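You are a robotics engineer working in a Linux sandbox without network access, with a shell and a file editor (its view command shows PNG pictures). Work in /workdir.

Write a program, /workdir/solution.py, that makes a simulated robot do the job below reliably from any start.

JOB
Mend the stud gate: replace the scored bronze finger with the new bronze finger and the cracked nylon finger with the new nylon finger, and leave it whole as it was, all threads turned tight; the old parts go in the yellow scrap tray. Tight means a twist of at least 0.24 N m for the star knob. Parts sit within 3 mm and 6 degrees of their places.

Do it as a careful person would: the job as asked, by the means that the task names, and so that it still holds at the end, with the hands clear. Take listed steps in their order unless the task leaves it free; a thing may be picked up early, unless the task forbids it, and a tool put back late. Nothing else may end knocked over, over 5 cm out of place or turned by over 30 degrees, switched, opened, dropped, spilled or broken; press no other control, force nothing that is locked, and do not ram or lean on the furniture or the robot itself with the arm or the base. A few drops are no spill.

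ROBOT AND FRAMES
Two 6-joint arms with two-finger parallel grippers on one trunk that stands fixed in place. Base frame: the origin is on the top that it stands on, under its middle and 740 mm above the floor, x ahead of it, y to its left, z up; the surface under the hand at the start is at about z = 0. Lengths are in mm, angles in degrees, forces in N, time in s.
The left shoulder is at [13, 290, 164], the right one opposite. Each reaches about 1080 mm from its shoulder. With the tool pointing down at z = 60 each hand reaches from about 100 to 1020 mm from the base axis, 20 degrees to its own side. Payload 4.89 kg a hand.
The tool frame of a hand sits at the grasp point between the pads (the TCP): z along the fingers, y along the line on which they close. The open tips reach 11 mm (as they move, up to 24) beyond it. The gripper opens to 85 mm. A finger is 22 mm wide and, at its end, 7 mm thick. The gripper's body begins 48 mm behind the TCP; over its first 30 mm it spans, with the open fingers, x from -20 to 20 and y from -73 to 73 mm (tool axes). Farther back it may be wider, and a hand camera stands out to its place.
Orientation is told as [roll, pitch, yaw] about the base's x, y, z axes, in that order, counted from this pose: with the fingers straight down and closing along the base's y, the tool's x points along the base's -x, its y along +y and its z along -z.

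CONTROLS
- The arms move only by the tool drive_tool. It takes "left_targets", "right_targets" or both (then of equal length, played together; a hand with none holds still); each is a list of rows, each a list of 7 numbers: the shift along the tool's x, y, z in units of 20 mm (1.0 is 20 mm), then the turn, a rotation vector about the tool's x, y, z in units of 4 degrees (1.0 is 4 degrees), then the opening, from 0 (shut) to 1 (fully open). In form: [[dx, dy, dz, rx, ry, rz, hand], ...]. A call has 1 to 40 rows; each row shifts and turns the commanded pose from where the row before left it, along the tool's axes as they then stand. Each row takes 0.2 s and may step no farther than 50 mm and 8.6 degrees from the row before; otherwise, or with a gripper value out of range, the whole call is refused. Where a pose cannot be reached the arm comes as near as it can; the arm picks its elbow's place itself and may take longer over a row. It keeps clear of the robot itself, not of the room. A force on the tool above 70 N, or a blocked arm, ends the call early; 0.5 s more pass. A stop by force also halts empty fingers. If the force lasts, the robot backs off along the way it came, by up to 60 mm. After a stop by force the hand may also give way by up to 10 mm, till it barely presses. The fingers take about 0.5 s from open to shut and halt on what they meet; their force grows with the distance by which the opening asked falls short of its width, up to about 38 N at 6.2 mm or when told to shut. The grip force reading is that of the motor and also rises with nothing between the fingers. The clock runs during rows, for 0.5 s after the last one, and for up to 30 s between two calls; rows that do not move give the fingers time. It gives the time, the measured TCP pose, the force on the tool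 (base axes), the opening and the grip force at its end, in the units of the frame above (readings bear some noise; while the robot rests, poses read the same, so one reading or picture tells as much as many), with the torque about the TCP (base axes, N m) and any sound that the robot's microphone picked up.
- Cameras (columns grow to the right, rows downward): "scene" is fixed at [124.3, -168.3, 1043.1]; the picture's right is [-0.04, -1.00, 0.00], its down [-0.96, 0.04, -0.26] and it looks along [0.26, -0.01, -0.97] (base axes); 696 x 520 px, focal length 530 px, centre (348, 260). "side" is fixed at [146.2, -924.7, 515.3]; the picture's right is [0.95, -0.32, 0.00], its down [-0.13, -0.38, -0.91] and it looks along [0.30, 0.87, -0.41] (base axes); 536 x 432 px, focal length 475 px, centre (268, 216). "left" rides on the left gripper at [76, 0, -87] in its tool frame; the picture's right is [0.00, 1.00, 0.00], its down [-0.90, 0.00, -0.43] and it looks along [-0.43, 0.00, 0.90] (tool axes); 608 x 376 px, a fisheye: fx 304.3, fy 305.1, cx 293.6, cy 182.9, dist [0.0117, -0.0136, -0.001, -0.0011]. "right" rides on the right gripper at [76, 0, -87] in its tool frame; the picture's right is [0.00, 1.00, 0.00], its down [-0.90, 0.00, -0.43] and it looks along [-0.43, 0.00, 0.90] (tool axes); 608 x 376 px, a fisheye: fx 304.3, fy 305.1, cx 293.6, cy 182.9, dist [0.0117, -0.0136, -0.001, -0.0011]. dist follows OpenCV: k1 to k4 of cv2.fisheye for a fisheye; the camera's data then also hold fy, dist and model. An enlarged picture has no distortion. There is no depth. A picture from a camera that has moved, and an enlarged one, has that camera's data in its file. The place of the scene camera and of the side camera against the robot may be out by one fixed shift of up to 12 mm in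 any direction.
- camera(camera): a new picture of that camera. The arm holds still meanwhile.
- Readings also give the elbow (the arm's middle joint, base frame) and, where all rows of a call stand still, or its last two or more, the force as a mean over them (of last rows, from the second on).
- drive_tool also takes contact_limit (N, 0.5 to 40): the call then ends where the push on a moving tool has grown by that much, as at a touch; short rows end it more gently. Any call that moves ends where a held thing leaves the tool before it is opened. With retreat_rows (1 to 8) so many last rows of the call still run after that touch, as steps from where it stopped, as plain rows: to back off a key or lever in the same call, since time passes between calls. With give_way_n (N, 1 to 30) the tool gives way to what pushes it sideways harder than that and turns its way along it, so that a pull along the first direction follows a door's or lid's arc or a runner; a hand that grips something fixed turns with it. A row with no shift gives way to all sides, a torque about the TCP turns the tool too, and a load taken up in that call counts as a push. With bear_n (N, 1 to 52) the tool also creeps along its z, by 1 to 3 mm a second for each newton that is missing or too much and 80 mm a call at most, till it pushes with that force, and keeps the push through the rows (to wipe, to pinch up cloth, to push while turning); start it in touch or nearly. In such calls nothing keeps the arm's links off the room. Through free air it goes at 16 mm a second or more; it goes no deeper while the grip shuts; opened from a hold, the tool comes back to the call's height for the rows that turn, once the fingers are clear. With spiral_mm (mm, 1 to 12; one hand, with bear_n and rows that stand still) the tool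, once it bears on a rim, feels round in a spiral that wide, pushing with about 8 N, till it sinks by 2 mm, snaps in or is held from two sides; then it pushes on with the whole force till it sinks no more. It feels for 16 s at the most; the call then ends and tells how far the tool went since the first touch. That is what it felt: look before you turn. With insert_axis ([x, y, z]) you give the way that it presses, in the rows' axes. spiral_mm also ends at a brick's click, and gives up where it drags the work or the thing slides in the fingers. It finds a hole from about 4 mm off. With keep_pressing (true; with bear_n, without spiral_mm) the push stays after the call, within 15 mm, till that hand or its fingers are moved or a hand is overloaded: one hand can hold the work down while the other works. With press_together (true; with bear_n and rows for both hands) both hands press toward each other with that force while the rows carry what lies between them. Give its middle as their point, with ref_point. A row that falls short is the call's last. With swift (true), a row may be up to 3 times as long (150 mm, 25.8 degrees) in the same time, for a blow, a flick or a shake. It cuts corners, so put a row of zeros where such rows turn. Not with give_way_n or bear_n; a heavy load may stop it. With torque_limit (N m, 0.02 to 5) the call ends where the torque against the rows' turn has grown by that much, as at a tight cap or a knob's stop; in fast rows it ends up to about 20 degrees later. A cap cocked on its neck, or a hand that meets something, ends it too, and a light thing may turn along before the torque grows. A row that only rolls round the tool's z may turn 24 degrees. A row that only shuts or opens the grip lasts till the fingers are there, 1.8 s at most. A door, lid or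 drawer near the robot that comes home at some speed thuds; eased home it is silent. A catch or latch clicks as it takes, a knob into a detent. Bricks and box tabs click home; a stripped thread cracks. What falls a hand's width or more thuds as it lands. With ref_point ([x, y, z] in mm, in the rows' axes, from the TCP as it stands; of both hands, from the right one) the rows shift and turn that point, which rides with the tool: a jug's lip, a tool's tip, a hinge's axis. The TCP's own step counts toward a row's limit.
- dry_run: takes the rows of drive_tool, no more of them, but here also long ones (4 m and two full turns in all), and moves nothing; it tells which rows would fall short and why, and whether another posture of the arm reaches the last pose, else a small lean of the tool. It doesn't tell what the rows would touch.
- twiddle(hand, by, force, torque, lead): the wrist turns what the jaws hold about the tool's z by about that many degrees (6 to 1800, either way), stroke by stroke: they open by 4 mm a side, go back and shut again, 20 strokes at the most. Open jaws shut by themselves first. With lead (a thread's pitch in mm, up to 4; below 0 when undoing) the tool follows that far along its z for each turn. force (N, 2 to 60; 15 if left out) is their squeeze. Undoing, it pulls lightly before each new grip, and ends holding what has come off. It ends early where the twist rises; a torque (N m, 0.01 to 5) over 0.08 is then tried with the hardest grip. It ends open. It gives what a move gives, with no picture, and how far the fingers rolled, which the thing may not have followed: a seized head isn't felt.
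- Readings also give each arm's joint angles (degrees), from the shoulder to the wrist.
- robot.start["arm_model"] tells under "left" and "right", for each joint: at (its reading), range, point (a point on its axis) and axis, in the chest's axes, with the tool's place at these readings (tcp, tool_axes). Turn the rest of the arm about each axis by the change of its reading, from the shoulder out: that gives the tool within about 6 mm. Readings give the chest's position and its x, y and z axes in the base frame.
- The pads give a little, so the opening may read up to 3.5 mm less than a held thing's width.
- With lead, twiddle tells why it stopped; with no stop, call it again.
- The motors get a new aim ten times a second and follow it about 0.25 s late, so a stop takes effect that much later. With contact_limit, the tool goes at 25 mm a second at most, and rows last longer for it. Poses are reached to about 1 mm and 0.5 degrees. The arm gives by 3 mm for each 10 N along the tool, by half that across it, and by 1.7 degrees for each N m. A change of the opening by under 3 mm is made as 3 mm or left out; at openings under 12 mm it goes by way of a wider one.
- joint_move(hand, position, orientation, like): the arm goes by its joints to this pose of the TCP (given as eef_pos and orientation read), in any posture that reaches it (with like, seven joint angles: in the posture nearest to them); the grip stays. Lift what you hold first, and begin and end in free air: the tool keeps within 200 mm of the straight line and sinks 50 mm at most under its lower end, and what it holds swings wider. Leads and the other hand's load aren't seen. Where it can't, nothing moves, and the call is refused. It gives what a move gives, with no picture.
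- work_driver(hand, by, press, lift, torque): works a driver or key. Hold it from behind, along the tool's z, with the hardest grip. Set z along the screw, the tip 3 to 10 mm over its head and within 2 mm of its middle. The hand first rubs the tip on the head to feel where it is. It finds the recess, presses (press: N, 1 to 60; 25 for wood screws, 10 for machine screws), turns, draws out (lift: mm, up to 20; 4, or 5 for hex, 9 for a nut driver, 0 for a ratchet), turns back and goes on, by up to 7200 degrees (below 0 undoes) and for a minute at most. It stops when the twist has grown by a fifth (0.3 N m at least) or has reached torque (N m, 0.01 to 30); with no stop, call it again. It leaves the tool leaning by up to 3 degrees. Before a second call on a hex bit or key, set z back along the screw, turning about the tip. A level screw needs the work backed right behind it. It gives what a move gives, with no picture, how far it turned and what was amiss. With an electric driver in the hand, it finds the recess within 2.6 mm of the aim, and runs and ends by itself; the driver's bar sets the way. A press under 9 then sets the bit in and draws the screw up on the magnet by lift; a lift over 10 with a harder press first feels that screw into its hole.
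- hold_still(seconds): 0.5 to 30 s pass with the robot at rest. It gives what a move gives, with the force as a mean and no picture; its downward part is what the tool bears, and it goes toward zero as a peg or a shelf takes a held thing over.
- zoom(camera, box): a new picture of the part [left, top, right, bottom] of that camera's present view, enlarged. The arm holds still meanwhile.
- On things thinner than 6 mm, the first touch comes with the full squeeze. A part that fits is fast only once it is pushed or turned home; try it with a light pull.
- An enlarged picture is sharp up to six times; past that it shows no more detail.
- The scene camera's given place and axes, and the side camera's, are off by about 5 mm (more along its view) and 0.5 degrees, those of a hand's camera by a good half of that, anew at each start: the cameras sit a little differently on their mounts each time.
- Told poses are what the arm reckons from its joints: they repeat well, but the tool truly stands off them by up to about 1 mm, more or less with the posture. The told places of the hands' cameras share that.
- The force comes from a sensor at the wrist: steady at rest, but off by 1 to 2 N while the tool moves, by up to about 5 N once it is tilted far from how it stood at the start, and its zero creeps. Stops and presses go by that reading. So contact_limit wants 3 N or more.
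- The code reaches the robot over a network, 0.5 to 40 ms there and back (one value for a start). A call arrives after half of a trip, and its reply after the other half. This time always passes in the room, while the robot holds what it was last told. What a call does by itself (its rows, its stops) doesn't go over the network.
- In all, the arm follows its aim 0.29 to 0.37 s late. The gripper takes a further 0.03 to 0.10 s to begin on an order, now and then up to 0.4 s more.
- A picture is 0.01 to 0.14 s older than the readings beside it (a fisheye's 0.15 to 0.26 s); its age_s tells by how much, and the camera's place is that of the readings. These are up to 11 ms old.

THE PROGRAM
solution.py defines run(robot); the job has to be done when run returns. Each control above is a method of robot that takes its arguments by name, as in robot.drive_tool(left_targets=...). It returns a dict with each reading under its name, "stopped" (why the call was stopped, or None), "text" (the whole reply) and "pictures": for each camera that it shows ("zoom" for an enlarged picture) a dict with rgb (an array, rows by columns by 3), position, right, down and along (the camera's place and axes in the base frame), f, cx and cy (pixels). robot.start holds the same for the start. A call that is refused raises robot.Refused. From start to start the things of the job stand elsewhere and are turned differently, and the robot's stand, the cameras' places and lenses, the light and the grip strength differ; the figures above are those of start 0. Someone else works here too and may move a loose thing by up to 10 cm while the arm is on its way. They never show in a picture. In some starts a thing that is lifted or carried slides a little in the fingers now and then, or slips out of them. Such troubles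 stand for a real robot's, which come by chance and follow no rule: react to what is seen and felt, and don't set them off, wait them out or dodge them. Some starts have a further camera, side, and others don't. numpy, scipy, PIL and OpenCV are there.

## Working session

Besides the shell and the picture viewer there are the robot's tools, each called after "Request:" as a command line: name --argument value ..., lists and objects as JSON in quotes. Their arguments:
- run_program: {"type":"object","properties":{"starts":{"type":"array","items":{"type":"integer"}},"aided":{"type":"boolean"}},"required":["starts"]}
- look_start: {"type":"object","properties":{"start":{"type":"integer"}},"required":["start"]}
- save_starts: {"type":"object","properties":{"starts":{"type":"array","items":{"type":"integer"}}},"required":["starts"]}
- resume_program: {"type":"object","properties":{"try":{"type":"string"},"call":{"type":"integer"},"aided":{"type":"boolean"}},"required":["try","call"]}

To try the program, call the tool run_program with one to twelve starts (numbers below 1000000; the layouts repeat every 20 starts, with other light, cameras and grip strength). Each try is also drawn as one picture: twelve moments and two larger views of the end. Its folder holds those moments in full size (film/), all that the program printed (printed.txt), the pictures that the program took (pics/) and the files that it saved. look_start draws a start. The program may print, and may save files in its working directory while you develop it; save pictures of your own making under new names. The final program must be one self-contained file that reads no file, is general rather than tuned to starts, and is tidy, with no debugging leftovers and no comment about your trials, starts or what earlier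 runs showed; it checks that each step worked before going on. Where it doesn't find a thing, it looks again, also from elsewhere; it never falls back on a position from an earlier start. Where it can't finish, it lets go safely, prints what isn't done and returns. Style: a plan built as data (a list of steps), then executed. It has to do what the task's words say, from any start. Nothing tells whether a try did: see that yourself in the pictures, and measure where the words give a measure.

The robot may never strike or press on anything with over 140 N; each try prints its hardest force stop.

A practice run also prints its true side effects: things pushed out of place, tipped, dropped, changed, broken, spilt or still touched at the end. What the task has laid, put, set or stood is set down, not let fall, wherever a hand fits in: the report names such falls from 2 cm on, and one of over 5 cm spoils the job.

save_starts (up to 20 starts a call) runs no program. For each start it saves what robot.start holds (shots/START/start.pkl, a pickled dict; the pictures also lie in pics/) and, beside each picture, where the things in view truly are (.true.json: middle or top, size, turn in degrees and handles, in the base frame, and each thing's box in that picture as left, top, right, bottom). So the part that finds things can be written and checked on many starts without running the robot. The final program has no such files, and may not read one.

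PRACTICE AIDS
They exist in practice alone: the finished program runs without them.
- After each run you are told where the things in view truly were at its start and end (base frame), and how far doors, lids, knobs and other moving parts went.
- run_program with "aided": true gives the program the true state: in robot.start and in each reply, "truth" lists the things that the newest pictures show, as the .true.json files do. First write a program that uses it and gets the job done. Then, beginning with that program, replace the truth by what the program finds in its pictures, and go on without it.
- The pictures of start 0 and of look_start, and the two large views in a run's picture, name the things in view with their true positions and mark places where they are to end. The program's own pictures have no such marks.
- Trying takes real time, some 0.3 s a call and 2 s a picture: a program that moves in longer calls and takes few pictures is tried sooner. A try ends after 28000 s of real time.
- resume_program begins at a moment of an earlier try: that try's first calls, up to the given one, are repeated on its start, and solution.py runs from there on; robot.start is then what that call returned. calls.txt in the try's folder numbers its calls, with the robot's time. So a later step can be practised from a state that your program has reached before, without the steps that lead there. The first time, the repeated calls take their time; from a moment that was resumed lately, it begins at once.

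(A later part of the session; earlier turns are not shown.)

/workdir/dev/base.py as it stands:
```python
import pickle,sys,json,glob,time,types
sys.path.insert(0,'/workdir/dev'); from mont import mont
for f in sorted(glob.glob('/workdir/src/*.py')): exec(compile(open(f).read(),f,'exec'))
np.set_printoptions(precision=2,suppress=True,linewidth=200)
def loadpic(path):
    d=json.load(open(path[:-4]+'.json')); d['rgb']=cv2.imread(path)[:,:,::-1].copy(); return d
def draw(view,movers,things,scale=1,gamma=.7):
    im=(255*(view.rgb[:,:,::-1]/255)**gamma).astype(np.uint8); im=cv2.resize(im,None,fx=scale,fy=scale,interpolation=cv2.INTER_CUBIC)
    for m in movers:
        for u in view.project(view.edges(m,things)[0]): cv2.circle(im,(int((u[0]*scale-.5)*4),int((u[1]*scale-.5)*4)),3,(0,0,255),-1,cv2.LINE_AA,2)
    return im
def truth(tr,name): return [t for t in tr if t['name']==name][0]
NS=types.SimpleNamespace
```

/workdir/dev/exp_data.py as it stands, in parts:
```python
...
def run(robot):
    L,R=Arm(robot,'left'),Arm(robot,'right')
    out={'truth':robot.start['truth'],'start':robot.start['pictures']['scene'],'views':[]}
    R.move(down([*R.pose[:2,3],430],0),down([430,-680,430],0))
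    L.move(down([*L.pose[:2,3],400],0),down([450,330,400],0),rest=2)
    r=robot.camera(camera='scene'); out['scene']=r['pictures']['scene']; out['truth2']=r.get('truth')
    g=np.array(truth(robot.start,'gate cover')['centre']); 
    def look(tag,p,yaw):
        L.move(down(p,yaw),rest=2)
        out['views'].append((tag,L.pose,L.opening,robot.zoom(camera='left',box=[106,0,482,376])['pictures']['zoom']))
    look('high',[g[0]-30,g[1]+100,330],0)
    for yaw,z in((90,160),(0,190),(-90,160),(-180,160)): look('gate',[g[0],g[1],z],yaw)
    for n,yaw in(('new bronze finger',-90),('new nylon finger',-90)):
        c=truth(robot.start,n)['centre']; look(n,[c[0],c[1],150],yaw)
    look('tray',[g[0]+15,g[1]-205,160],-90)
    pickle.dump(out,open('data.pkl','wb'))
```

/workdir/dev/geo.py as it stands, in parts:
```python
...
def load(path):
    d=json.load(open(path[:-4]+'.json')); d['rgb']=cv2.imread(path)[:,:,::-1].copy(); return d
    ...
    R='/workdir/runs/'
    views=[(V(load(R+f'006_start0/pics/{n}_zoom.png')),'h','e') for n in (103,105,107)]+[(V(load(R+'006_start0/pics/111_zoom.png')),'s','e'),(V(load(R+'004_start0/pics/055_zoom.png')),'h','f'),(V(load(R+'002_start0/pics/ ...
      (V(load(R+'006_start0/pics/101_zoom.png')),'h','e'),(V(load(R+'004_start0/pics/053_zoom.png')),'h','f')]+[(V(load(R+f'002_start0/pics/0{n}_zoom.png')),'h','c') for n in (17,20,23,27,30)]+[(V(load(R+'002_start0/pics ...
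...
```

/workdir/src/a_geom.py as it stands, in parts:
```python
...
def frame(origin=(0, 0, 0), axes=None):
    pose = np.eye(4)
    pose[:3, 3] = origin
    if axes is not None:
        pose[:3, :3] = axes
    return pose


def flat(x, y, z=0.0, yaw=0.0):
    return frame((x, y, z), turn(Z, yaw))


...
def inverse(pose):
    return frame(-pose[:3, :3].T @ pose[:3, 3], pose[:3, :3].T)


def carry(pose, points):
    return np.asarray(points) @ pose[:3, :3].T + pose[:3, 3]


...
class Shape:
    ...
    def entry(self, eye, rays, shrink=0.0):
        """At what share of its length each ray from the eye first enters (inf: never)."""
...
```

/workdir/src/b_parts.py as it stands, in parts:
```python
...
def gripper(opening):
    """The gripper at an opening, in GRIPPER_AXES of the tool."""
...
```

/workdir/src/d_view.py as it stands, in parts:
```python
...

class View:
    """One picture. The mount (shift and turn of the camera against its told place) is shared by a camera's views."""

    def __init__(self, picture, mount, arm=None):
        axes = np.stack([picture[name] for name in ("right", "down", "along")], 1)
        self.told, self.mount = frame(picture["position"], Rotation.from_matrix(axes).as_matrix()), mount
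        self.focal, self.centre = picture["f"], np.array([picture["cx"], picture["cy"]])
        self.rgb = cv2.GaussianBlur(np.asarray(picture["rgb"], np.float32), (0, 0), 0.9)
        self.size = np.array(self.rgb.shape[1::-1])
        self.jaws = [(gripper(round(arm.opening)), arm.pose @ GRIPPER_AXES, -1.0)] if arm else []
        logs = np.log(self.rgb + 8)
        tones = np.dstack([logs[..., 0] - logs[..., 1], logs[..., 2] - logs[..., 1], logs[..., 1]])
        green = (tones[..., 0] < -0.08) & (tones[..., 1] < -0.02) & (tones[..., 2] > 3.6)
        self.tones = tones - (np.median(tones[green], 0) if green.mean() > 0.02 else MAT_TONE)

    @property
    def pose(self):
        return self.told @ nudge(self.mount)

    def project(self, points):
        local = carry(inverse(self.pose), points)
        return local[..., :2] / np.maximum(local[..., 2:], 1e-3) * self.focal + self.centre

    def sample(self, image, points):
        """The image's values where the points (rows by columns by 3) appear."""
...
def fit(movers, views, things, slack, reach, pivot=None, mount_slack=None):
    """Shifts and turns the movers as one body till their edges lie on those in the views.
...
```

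View /workdir/view/a.png

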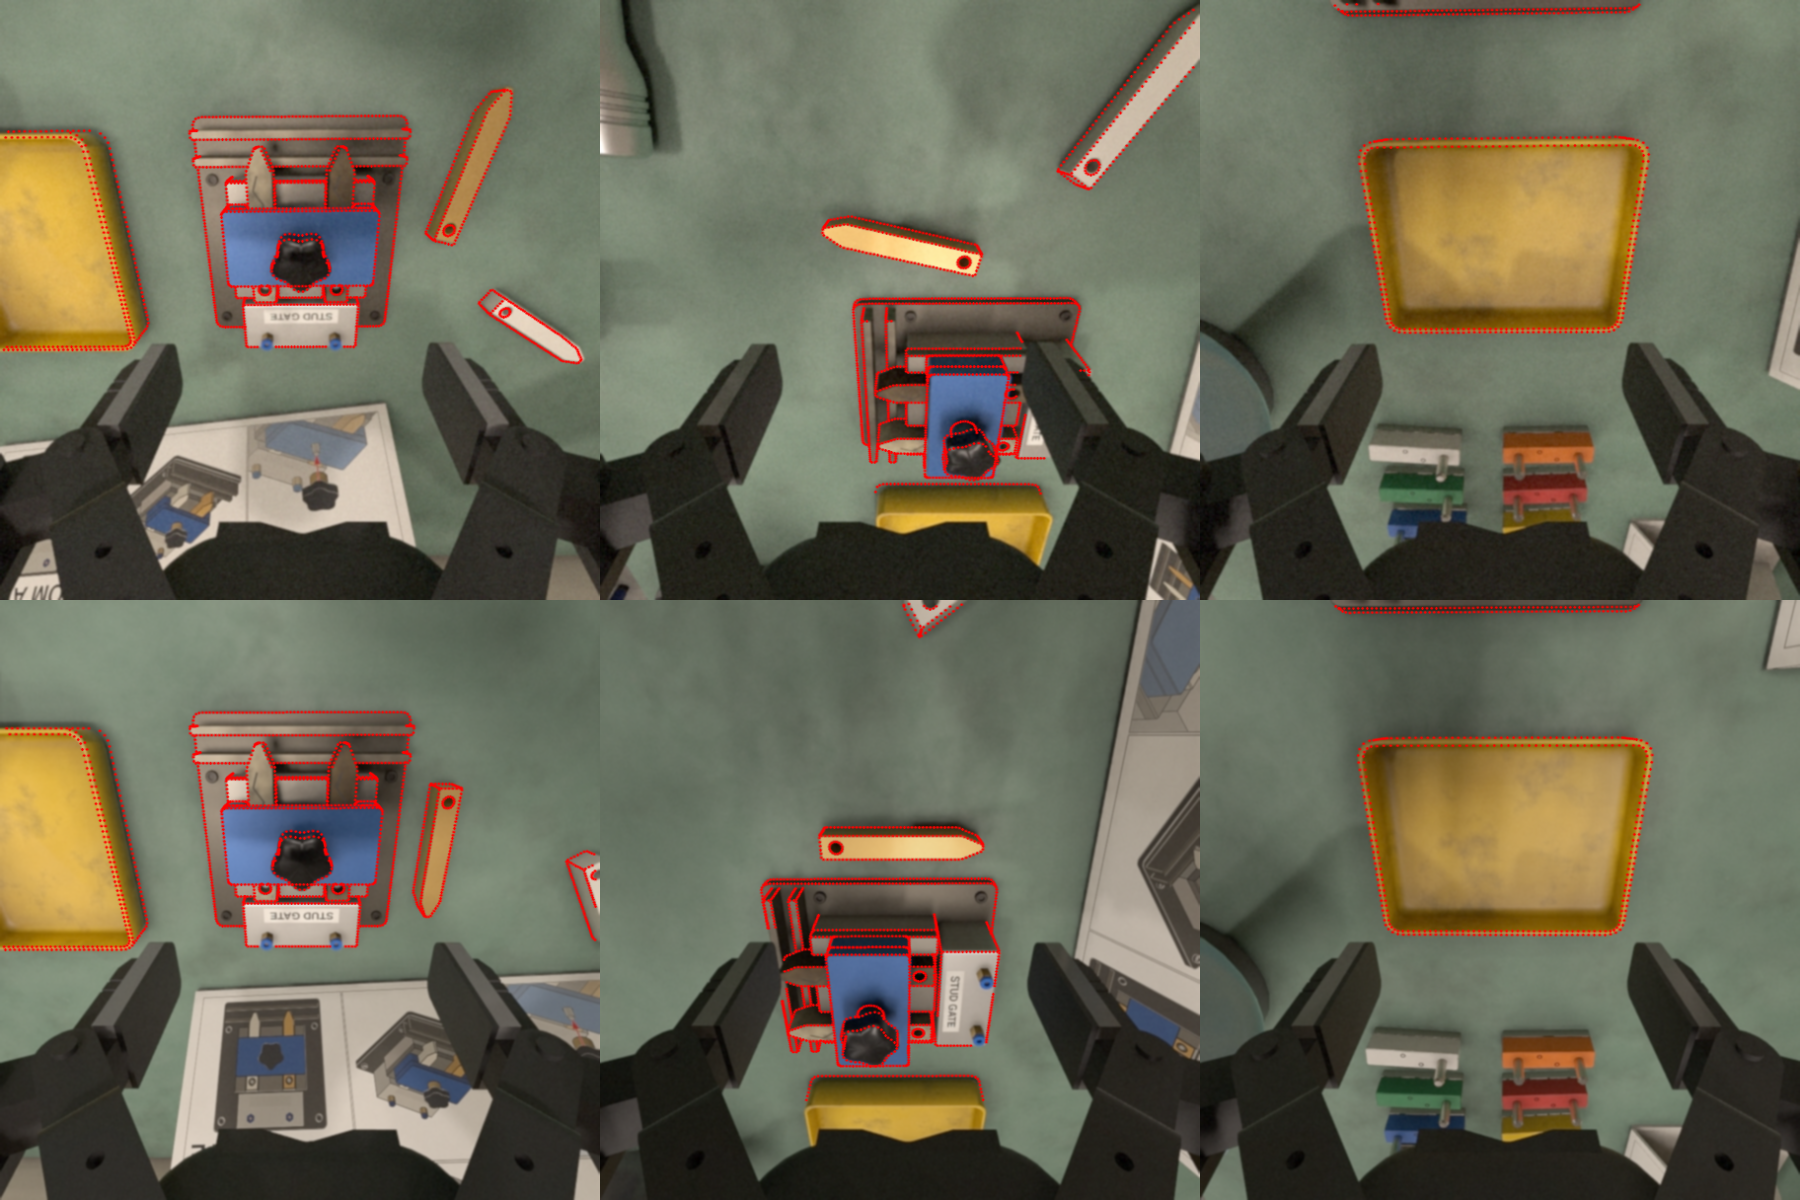

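```bash
cd /workdir && cat > /tmp/q.py <<'E'
exec(open('dev/base.py').read())
def mt(rgb):
    l=np.log(cv2.GaussianBlur(rgb.astype(np.float32),(0,0),.9)+8); t=np.dstack([l[...,0]-l[...,1],l[...,2]-l[...,1],l[...,1]]).reshape(-1,3)
    t=t[(t[:,2]>3.7)&(t[:,1]-t[:,0]<.3)]; a=np.percentile(t[:,0],15); m=t[abs(t[:,0]-a)<.06]
    return np.median(m,0)
for k in range(20,32):
    d=pickle.load(open(f'runs/010_start{k}/data.pkl','rb'))
    T=np.array([mt(v[3]['rgb']) for v in d['views']])
    print(k,mt(d['start']['rgb']),mt(d['scene']['rgb']),'hand',T.min(0),T.max(0))
T=np.array([[mt(pickle.load(open(f'shots/{k}/start.pkl','rb'))['pictures'][c]['rgb']) for c in('scene','left')] for k in range(20)]); print(T.min(0),T.max(0))
for f in ['runs/002_start0/pics/013_zoom.png','runs/006_start0/pics/103_zoom.png','runs/006_start0/pics/123_zoom.png','runs/006_start0/pics/117_left.png']: print(mt(loadpic(f)['rgb']))
E
python3 /tmp/q.py
```

```text
20 [-0.13 -0.17  4.65] [-0.14 -0.17  4.67] hand [-0.12 -0.21  4.56] [-0.1  -0.2   4.68]
21 [-0.1  -0.25  4.93] [-0.11 -0.25  4.95] hand [-0.14 -0.23  4.76] [-0.12 -0.22  4.97]
22 [-0.16 -0.19  4.75] [-0.16 -0.19  4.76] hand [-0.12 -0.22  4.64] [-0.1  -0.21  4.76]
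23 [-0.12 -0.2   4.58] [-0.12 -0.2   4.61] hand [-0.12 -0.19  4.58] [-0.1  -0.18  4.67]
24 [-0.14 -0.24  4.47] [-0.14 -0.24  4.5 ] hand [-0.13 -0.24  4.39] [-0.12 -0.23  4.58]
25 [-0.13 -0.19  4.64] [-0.14 -0.19  4.66] hand [-0.13 -0.2   4.49] [-0.12 -0.19  4.68]
26 [-0.13 -0.21  4.51] [-0.13 -0.21  4.51] hand [-0.14 -0.21  4.42] [-0.12 -0.19  4.58]
27 [-0.15 -0.21  4.52] [-0.16 -0.21  4.54] hand [-0.13 -0.24  4.49] [-0.11 -0.23  4.63]
28 [-0.11 -0.21  4.67] [-0.12 -0.22  4.71] hand [-0.12 -0.22  4.58] [-0.11 -0.21  4.66]
29 [-0.13 -0.24  4.67] [-0.13 -0.24  4.71] hand [-0.16 -0.22  4.41] [-0.14 -0.21  4.62]
30 [-0.11 -0.23  4.6 ] [-0.12 -0.24  4.61] hand [-0.11 -0.23  4.54] [-0.09 -0.22  4.74]
31 [-0.13 -0.22  4.63] [-0.13 -0.22  4.65] hand [-0.   -0.32  4.41] [ 0.02 -0.3   4.61]
[[-0.16 -0.27  4.34]
 [-0.18 -0.27  4.22]] [[-0.08 -0.17  4.77]
 [-0.04 -0.19  4.74]]
[-0.13 -0.23  4.67]
[-0.13 -0.22  4.73]
[-0.14 -0.23  4.63]
[-0.15 -0.23  4.56]
```

```bash
cd /workdir && python3 - <<'E'
s=open('src/d_view.py').read()
a=s.index('class View:'); b=s.index('    @property\n    def pose')
s=s[:a]+'''class Camera:
    """Keeps what a camera's pictures share: its error against the told place, and how it renders the mat."""

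    def __init__(self, robot, name, arm=None):
        self.robot, self.name, self.arm = robot, name, arm
        self.mount, self.mat_tone = np.zeros(6), None

    def shoot(self, width=None):
        """A whole picture, or an enlarged one of a square that many pixels wide."""
        if width is None:
            return View(self.robot.camera(camera=self.name)["pictures"][self.name], self)
        whole = self.robot.start["pictures"][self.name]
        left, top = int(whole["cx"] - width / 2), (len(whole["rgb"]) - width) // 2
        return View(self.robot.zoom(camera=self.name, box=[left, top, left + width, top + width])["pictures"]["zoom"], self)

    def tones(self, rgb):
        """Redness, blueness and brightness of each pixel, as logarithms against those of the green mat."""
        logs = np.log(rgb + 8)
        tones = np.dstack([logs[..., 0] - logs[..., 1], logs[..., 2] - logs[..., 1], logs[..., 1]])
        plain = tones[(tones[..., 2] > 3.7) & (tones[..., 1] - tones[..., 0] < 0.3)]
        if self.mat_tone is None:
            self.mat_tone = np.median(plain[abs(plain[:, 0] - np.percentile(plain[:, 0], 15)) < 0.06], 0)
        mat = plain[(abs(plain[:, :2] - self.mat_tone[:2]) < 0.05).all(1)]
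        if len(mat) > 0.05 * len(plain):
            self.mat_tone[2] = np.median(mat[:, 2])
        return tones - self.mat_tone


class View:
    def __init__(self, picture, camera):
        axes = np.stack([picture[name] for name in ("right", "down", "along")], 1)
        self.told, self.mount = frame(picture["position"], Rotation.from_matrix(axes).as_matrix()), camera.mount
        self.focal, self.centre = picture["f"], np.array([picture["cx"], picture["cy"]])
        self.rgb = cv2.GaussianBlur(np.asarray(picture["rgb"], np.float32), (0, 0), 0.9)
        self.size, self.tones = np.array(self.rgb.shape[1::-1]), camera.tones(self.rgb)
        self.jaws = [(gripper(round(camera.arm.opening)), camera.arm.pose @ GRIPPER_AXES, -1.0)] if camera.arm else []

'''+s[b:]
open('src/d_view.py','w').write(s)
E
cat > /tmp/q.py <<'E'
exec(open('dev/base.py').read())
S={}
def collect(v,th,matok):
    H,W=v.rgb.shape[:2]
    u,w=np.meshgrid(np.arange(2,W,3),np.arange(2,H,3)); rays=np.dstack([(u+.5-v.centre[0])/v.focal,(w+.5-v.centre[1])/v.focal,u*0+1]).reshape(-1,3)@v.pose[:3,:3].T; eye=v.pose[:3,3]
    D=[s.entry(carry(inverse(p),eye),rays@p[:3,:3]) for s,p in[(t.shape,t.pose) for t in th]+[v.jaws[0][:2]]]
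    tb=-eye[2]/rays[:,2]; P=eye+rays*tb[:,None]; D.append(np.where(matok(P),tb,np.inf)); D.append(tb*0+1e4)
    lab=np.argmin(D,0).reshape(u.shape)
    for j,c in enumerate([t.c for t in th]+['jaws','mat']):
        m=ndimage.binary_erosion(lab==j); S.setdefault(c,[]).append(v.tones[w[m],u[m]])
def mk(G):
    gate=NS(shape=GATE,pose=G,c='metal');cover=NS(shape=COVER,pose=G@flat(0,0,48.25),c='blue');knob=NS(shape=KNOB,pose=G@flat(0,0,71.5),c='black')
    ob=NS(shape=FINGER,pose=G@flat(-9.5,26,40),c='brown');on=NS(shape=FINGER,pose=G@flat(-9.5,-26,40),c='khaki')
    return [gate,cover,ob,on,knob]
for k in range(20,32):
    d=pickle.load(open(f'runs/010_start{k}/data.pkl','rb')); cam=Camera(None,'left'); V=[]
    for _,T,o,p in d['views']: cam.arm=NS(pose=T,opening=o); V.append(View(p,cam))
    g=np.array(truth(d['truth'],'gate cover')['centre']); th=mk(flat(g[0],g[1]))
    s=fit(th[:4],V[1:5],th,[10,10,.1,0,0,5],10,mount_slack=[2.5,2.5,3.5,.4,.4,.4]); th[4].pose=th[0].pose@flat(0,0,71.5)
    for i,n,c in((5,'new bronze finger','gold'),(6,'new nylon finger','white')):
        t=truth(d['truth'],n); f=NS(shape=FINGER,pose=flat(t['centre'][0],t['centre'][1],10,t['yaw']+90),c=c); th.append(f); fit([f],[V[i]],th,[10,10,0,0,0,10],4)
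    th.append(NS(shape=TRAY,pose=flat(g[0]+15,g[1]-205),c='yellow'))
    for v in V[1:]: collect(v,th,lambda P:(P[:,0]>190)&(P[:,0]<g[0]+110)&(P[:,1]<200)&(P[:,1]>g[1]-290))
    if k==20: cam0=cam
cam0.mount[:]=[2.1,.1,.4,.07,0,-.1]; cam0.mat_tone=np.array([-.135,-.23,4.6])
for f,keep in [(f'004_start0/pics/0{n}',(0,2,3)) for n in(53,55,57)]+[(f'006_start0/pics/{n}',(0,)) for n in(101,103,105,107)]:
    p=loadpic(f'runs/{f}_zoom.png'); C=frame(p['position'],np.stack([p['right'],p['down'],p['along']],1)); cam0.arm=NS(opening=85,pose=C@inverse(frame((76.1,-.9,-87.3),np.stack([Y,[-.903,0,-.4294],[-.4294,0,.903]],1))))
    th=mk(flat(330,-80)); collect(View(p,cam0),[th[i] for i in keep],lambda P:P[:,0]<0)
S={c:np.vstack(x) for c,x in S.items()}; pickle.dump(S,open('/tmp/cols.pkl','wb'))
import matplotlib; matplotlib.use('Agg'); import matplotlib.pyplot as plt
fig,ax=plt.subplots(1,3,figsize=(19,7))
for c,col in dict(metal='gray',mat='g',blue='b',yellow='y',gold='orange',white='c',black='k',khaki='m',brown='r').items():
    x=S[c][np.random.randint(0,len(S[c]),1500)]
    for a,(i,j) in zip(ax,((0,1),(2,0),(2,1))): a.plot(x[:,i],x[:,j],'.',ms=2,color=col,label=c)
ax[0].set_ylim(-1.2,.8);ax[2].set_ylim(-1.2,.8);ax[0].legend(markerscale=5);[a.grid() for a in ax];plt.tight_layout();plt.savefig('view/a.png')
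E
python3 /tmp/q.py
```

```text
Traceback (most recent call last):
  File "/tmp/q.py", line 30, in <module>
    import matplotlib; matplotlib.use('Agg'); import matplotlib.pyplot as plt
    ^^^^^^^^^^^^^^^^^
ModuleNotFoundError: No module named 'matplotlib'
```

View /workdir/view/a.png

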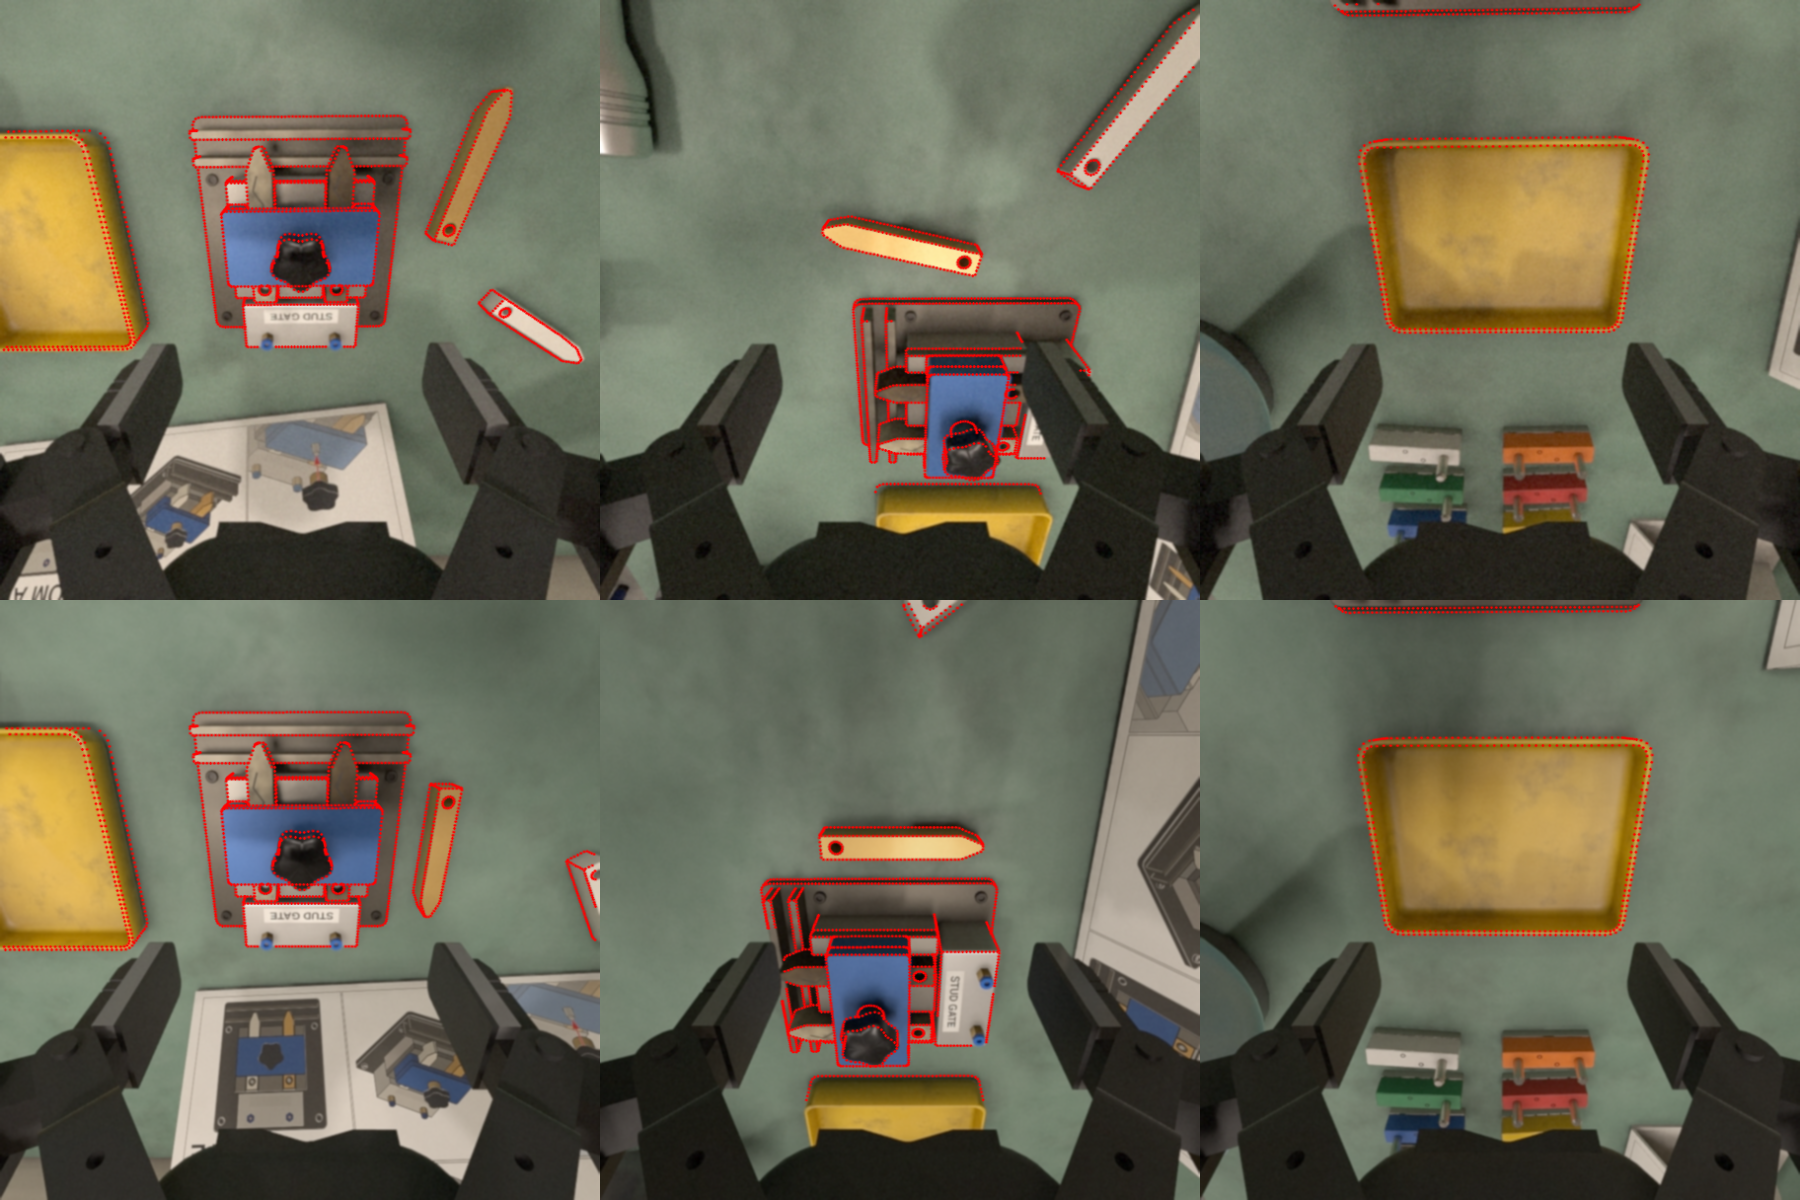

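```bash
cd /workdir && cat > dev/gmm.py <<'E'
import pickle,numpy as np,cv2,sys
S=pickle.load(open(sys.argv[1] if len(sys.argv)>1 else '/tmp/cols.pkl','rb'))
rng=np.random.default_rng(0)
cols=dict(metal=(128,128,128),mat=(0,160,0),blue=(255,0,0),yellow=(0,220,220),gold=(0,140,255),white=(255,255,0),black=(0,0,0),khaki=(255,0,255),brown=(0,0,255))
R=[(-.45,.7),(-1.2,.8),(-2.5,1.1)]; ims=[]
for i,j in((0,1),(2,0),(2,1)):
    im=np.full((500,500,3),255,np.uint8); f=lambda v,k:((v-R[k][0])/(R[k][1]-R[k][0])*500).astype(int)
    for t in np.arange(-2.5,1.1,.25):
        cv2.line(im,(int(f(np.array(t),i)),0),(int(f(np.array(t),i)),500),(225,225,225) if t else (170,170,170)); cv2.line(im,(0,500-int(f(np.array(t),j))),(500,500-int(f(np.array(t),j))),(225,225,225) if t else (170,170,170))
    for c,col in cols.items():
        x=S[c][rng.integers(0,len(S[c]),1200)]
        for u,v in zip(f(x[:,i],i),f(x[:,j],j)): cv2.circle(im,(int(u),500-int(v)),1,col,-1)
    ims.append(im)
cv2.imwrite('/workdir/view/c.png',np.hstack(ims))
for c,K in dict(metal=3,mat=1,blue=2,yellow=2,gold=2,white=2,black=2,khaki=2,brown=2).items():
    x=S[c][rng.integers(0,len(S[c]),20000)]; mu=np.array([np.median(p,0) for p in np.array_split(x[np.argsort(x[:,2])],K)]); sd=np.tile([.05,.08,.4],(K,1)); w=np.ones(K)/K
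    for _ in range(60):
        q=(((x[:,None]-mu)/sd)**2).sum(2); p=w/sd.prod(1)*(1+q/6)**-4.5; r=p/p.sum(1,keepdims=True); u=r*9/(6+q)
        w=r.mean(0); mu=(u.T@x)/u.sum(0)[:,None]; sd=np.sqrt((u[:,:,None]*(x[:,None]-mu)**2).sum(0)/r.sum(0)[:,None])
    print(c,[(round(float(a),2),*[round(float(v),2) for v in m],*[round(float(v),3) for v in s]) for a,m,s in zip(w,mu,sd)])
E
python3 dev/gmm.py
```

```text
metal [(0.23, 0.24, -0.01, -0.97, 0.063, 0.085, 0.628), (0.53, 0.25, 0.03, -0.22, 0.012, 0.02, 0.303), (0.25, 0.21, 0.1, 0.48, 0.013, 0.019, 0.178)]
mat [(1.0, 0.01, 0.01, -0.0, 0.017, 0.012, 0.127)]
blue [(0.32, -0.24, 0.64, -0.62, 0.07, 0.045, 0.283), (0.68, -0.19, 0.64, -0.12, 0.021, 0.013, 0.133)]
yellow [(0.34, 0.46, -1.36, -0.33, 0.083, 0.403, 0.238), (0.66, 0.42, -0.76, 0.29, 0.014, 0.159, 0.121)]
gold [(0.39, 0.32, -0.52, -0.4, 0.051, 0.114, 0.424), (0.61, 0.44, -0.48, 0.18, 0.026, 0.036, 0.257)]
white [(0.36, 0.18, 0.02, -0.15, 0.022, 0.033, 0.224), (0.64, 0.22, 0.07, 0.58, 0.005, 0.008, 0.102)]
black [(0.57, 0.23, 0.1, -1.61, 0.04, 0.048, 0.246), (0.43, 0.21, 0.14, -0.86, 0.013, 0.015, 0.335)]
khaki [(0.22, 0.29, -0.12, -0.88, 0.03, 0.065, 0.472), (0.78, 0.28, -0.07, 0.1, 0.008, 0.017, 0.146)]
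brown [(0.31, 0.36, -0.11, -1.55, 0.055, 0.096, 0.43), (0.69, 0.36, -0.11, -0.71, 0.019, 0.044, 0.163)]
```

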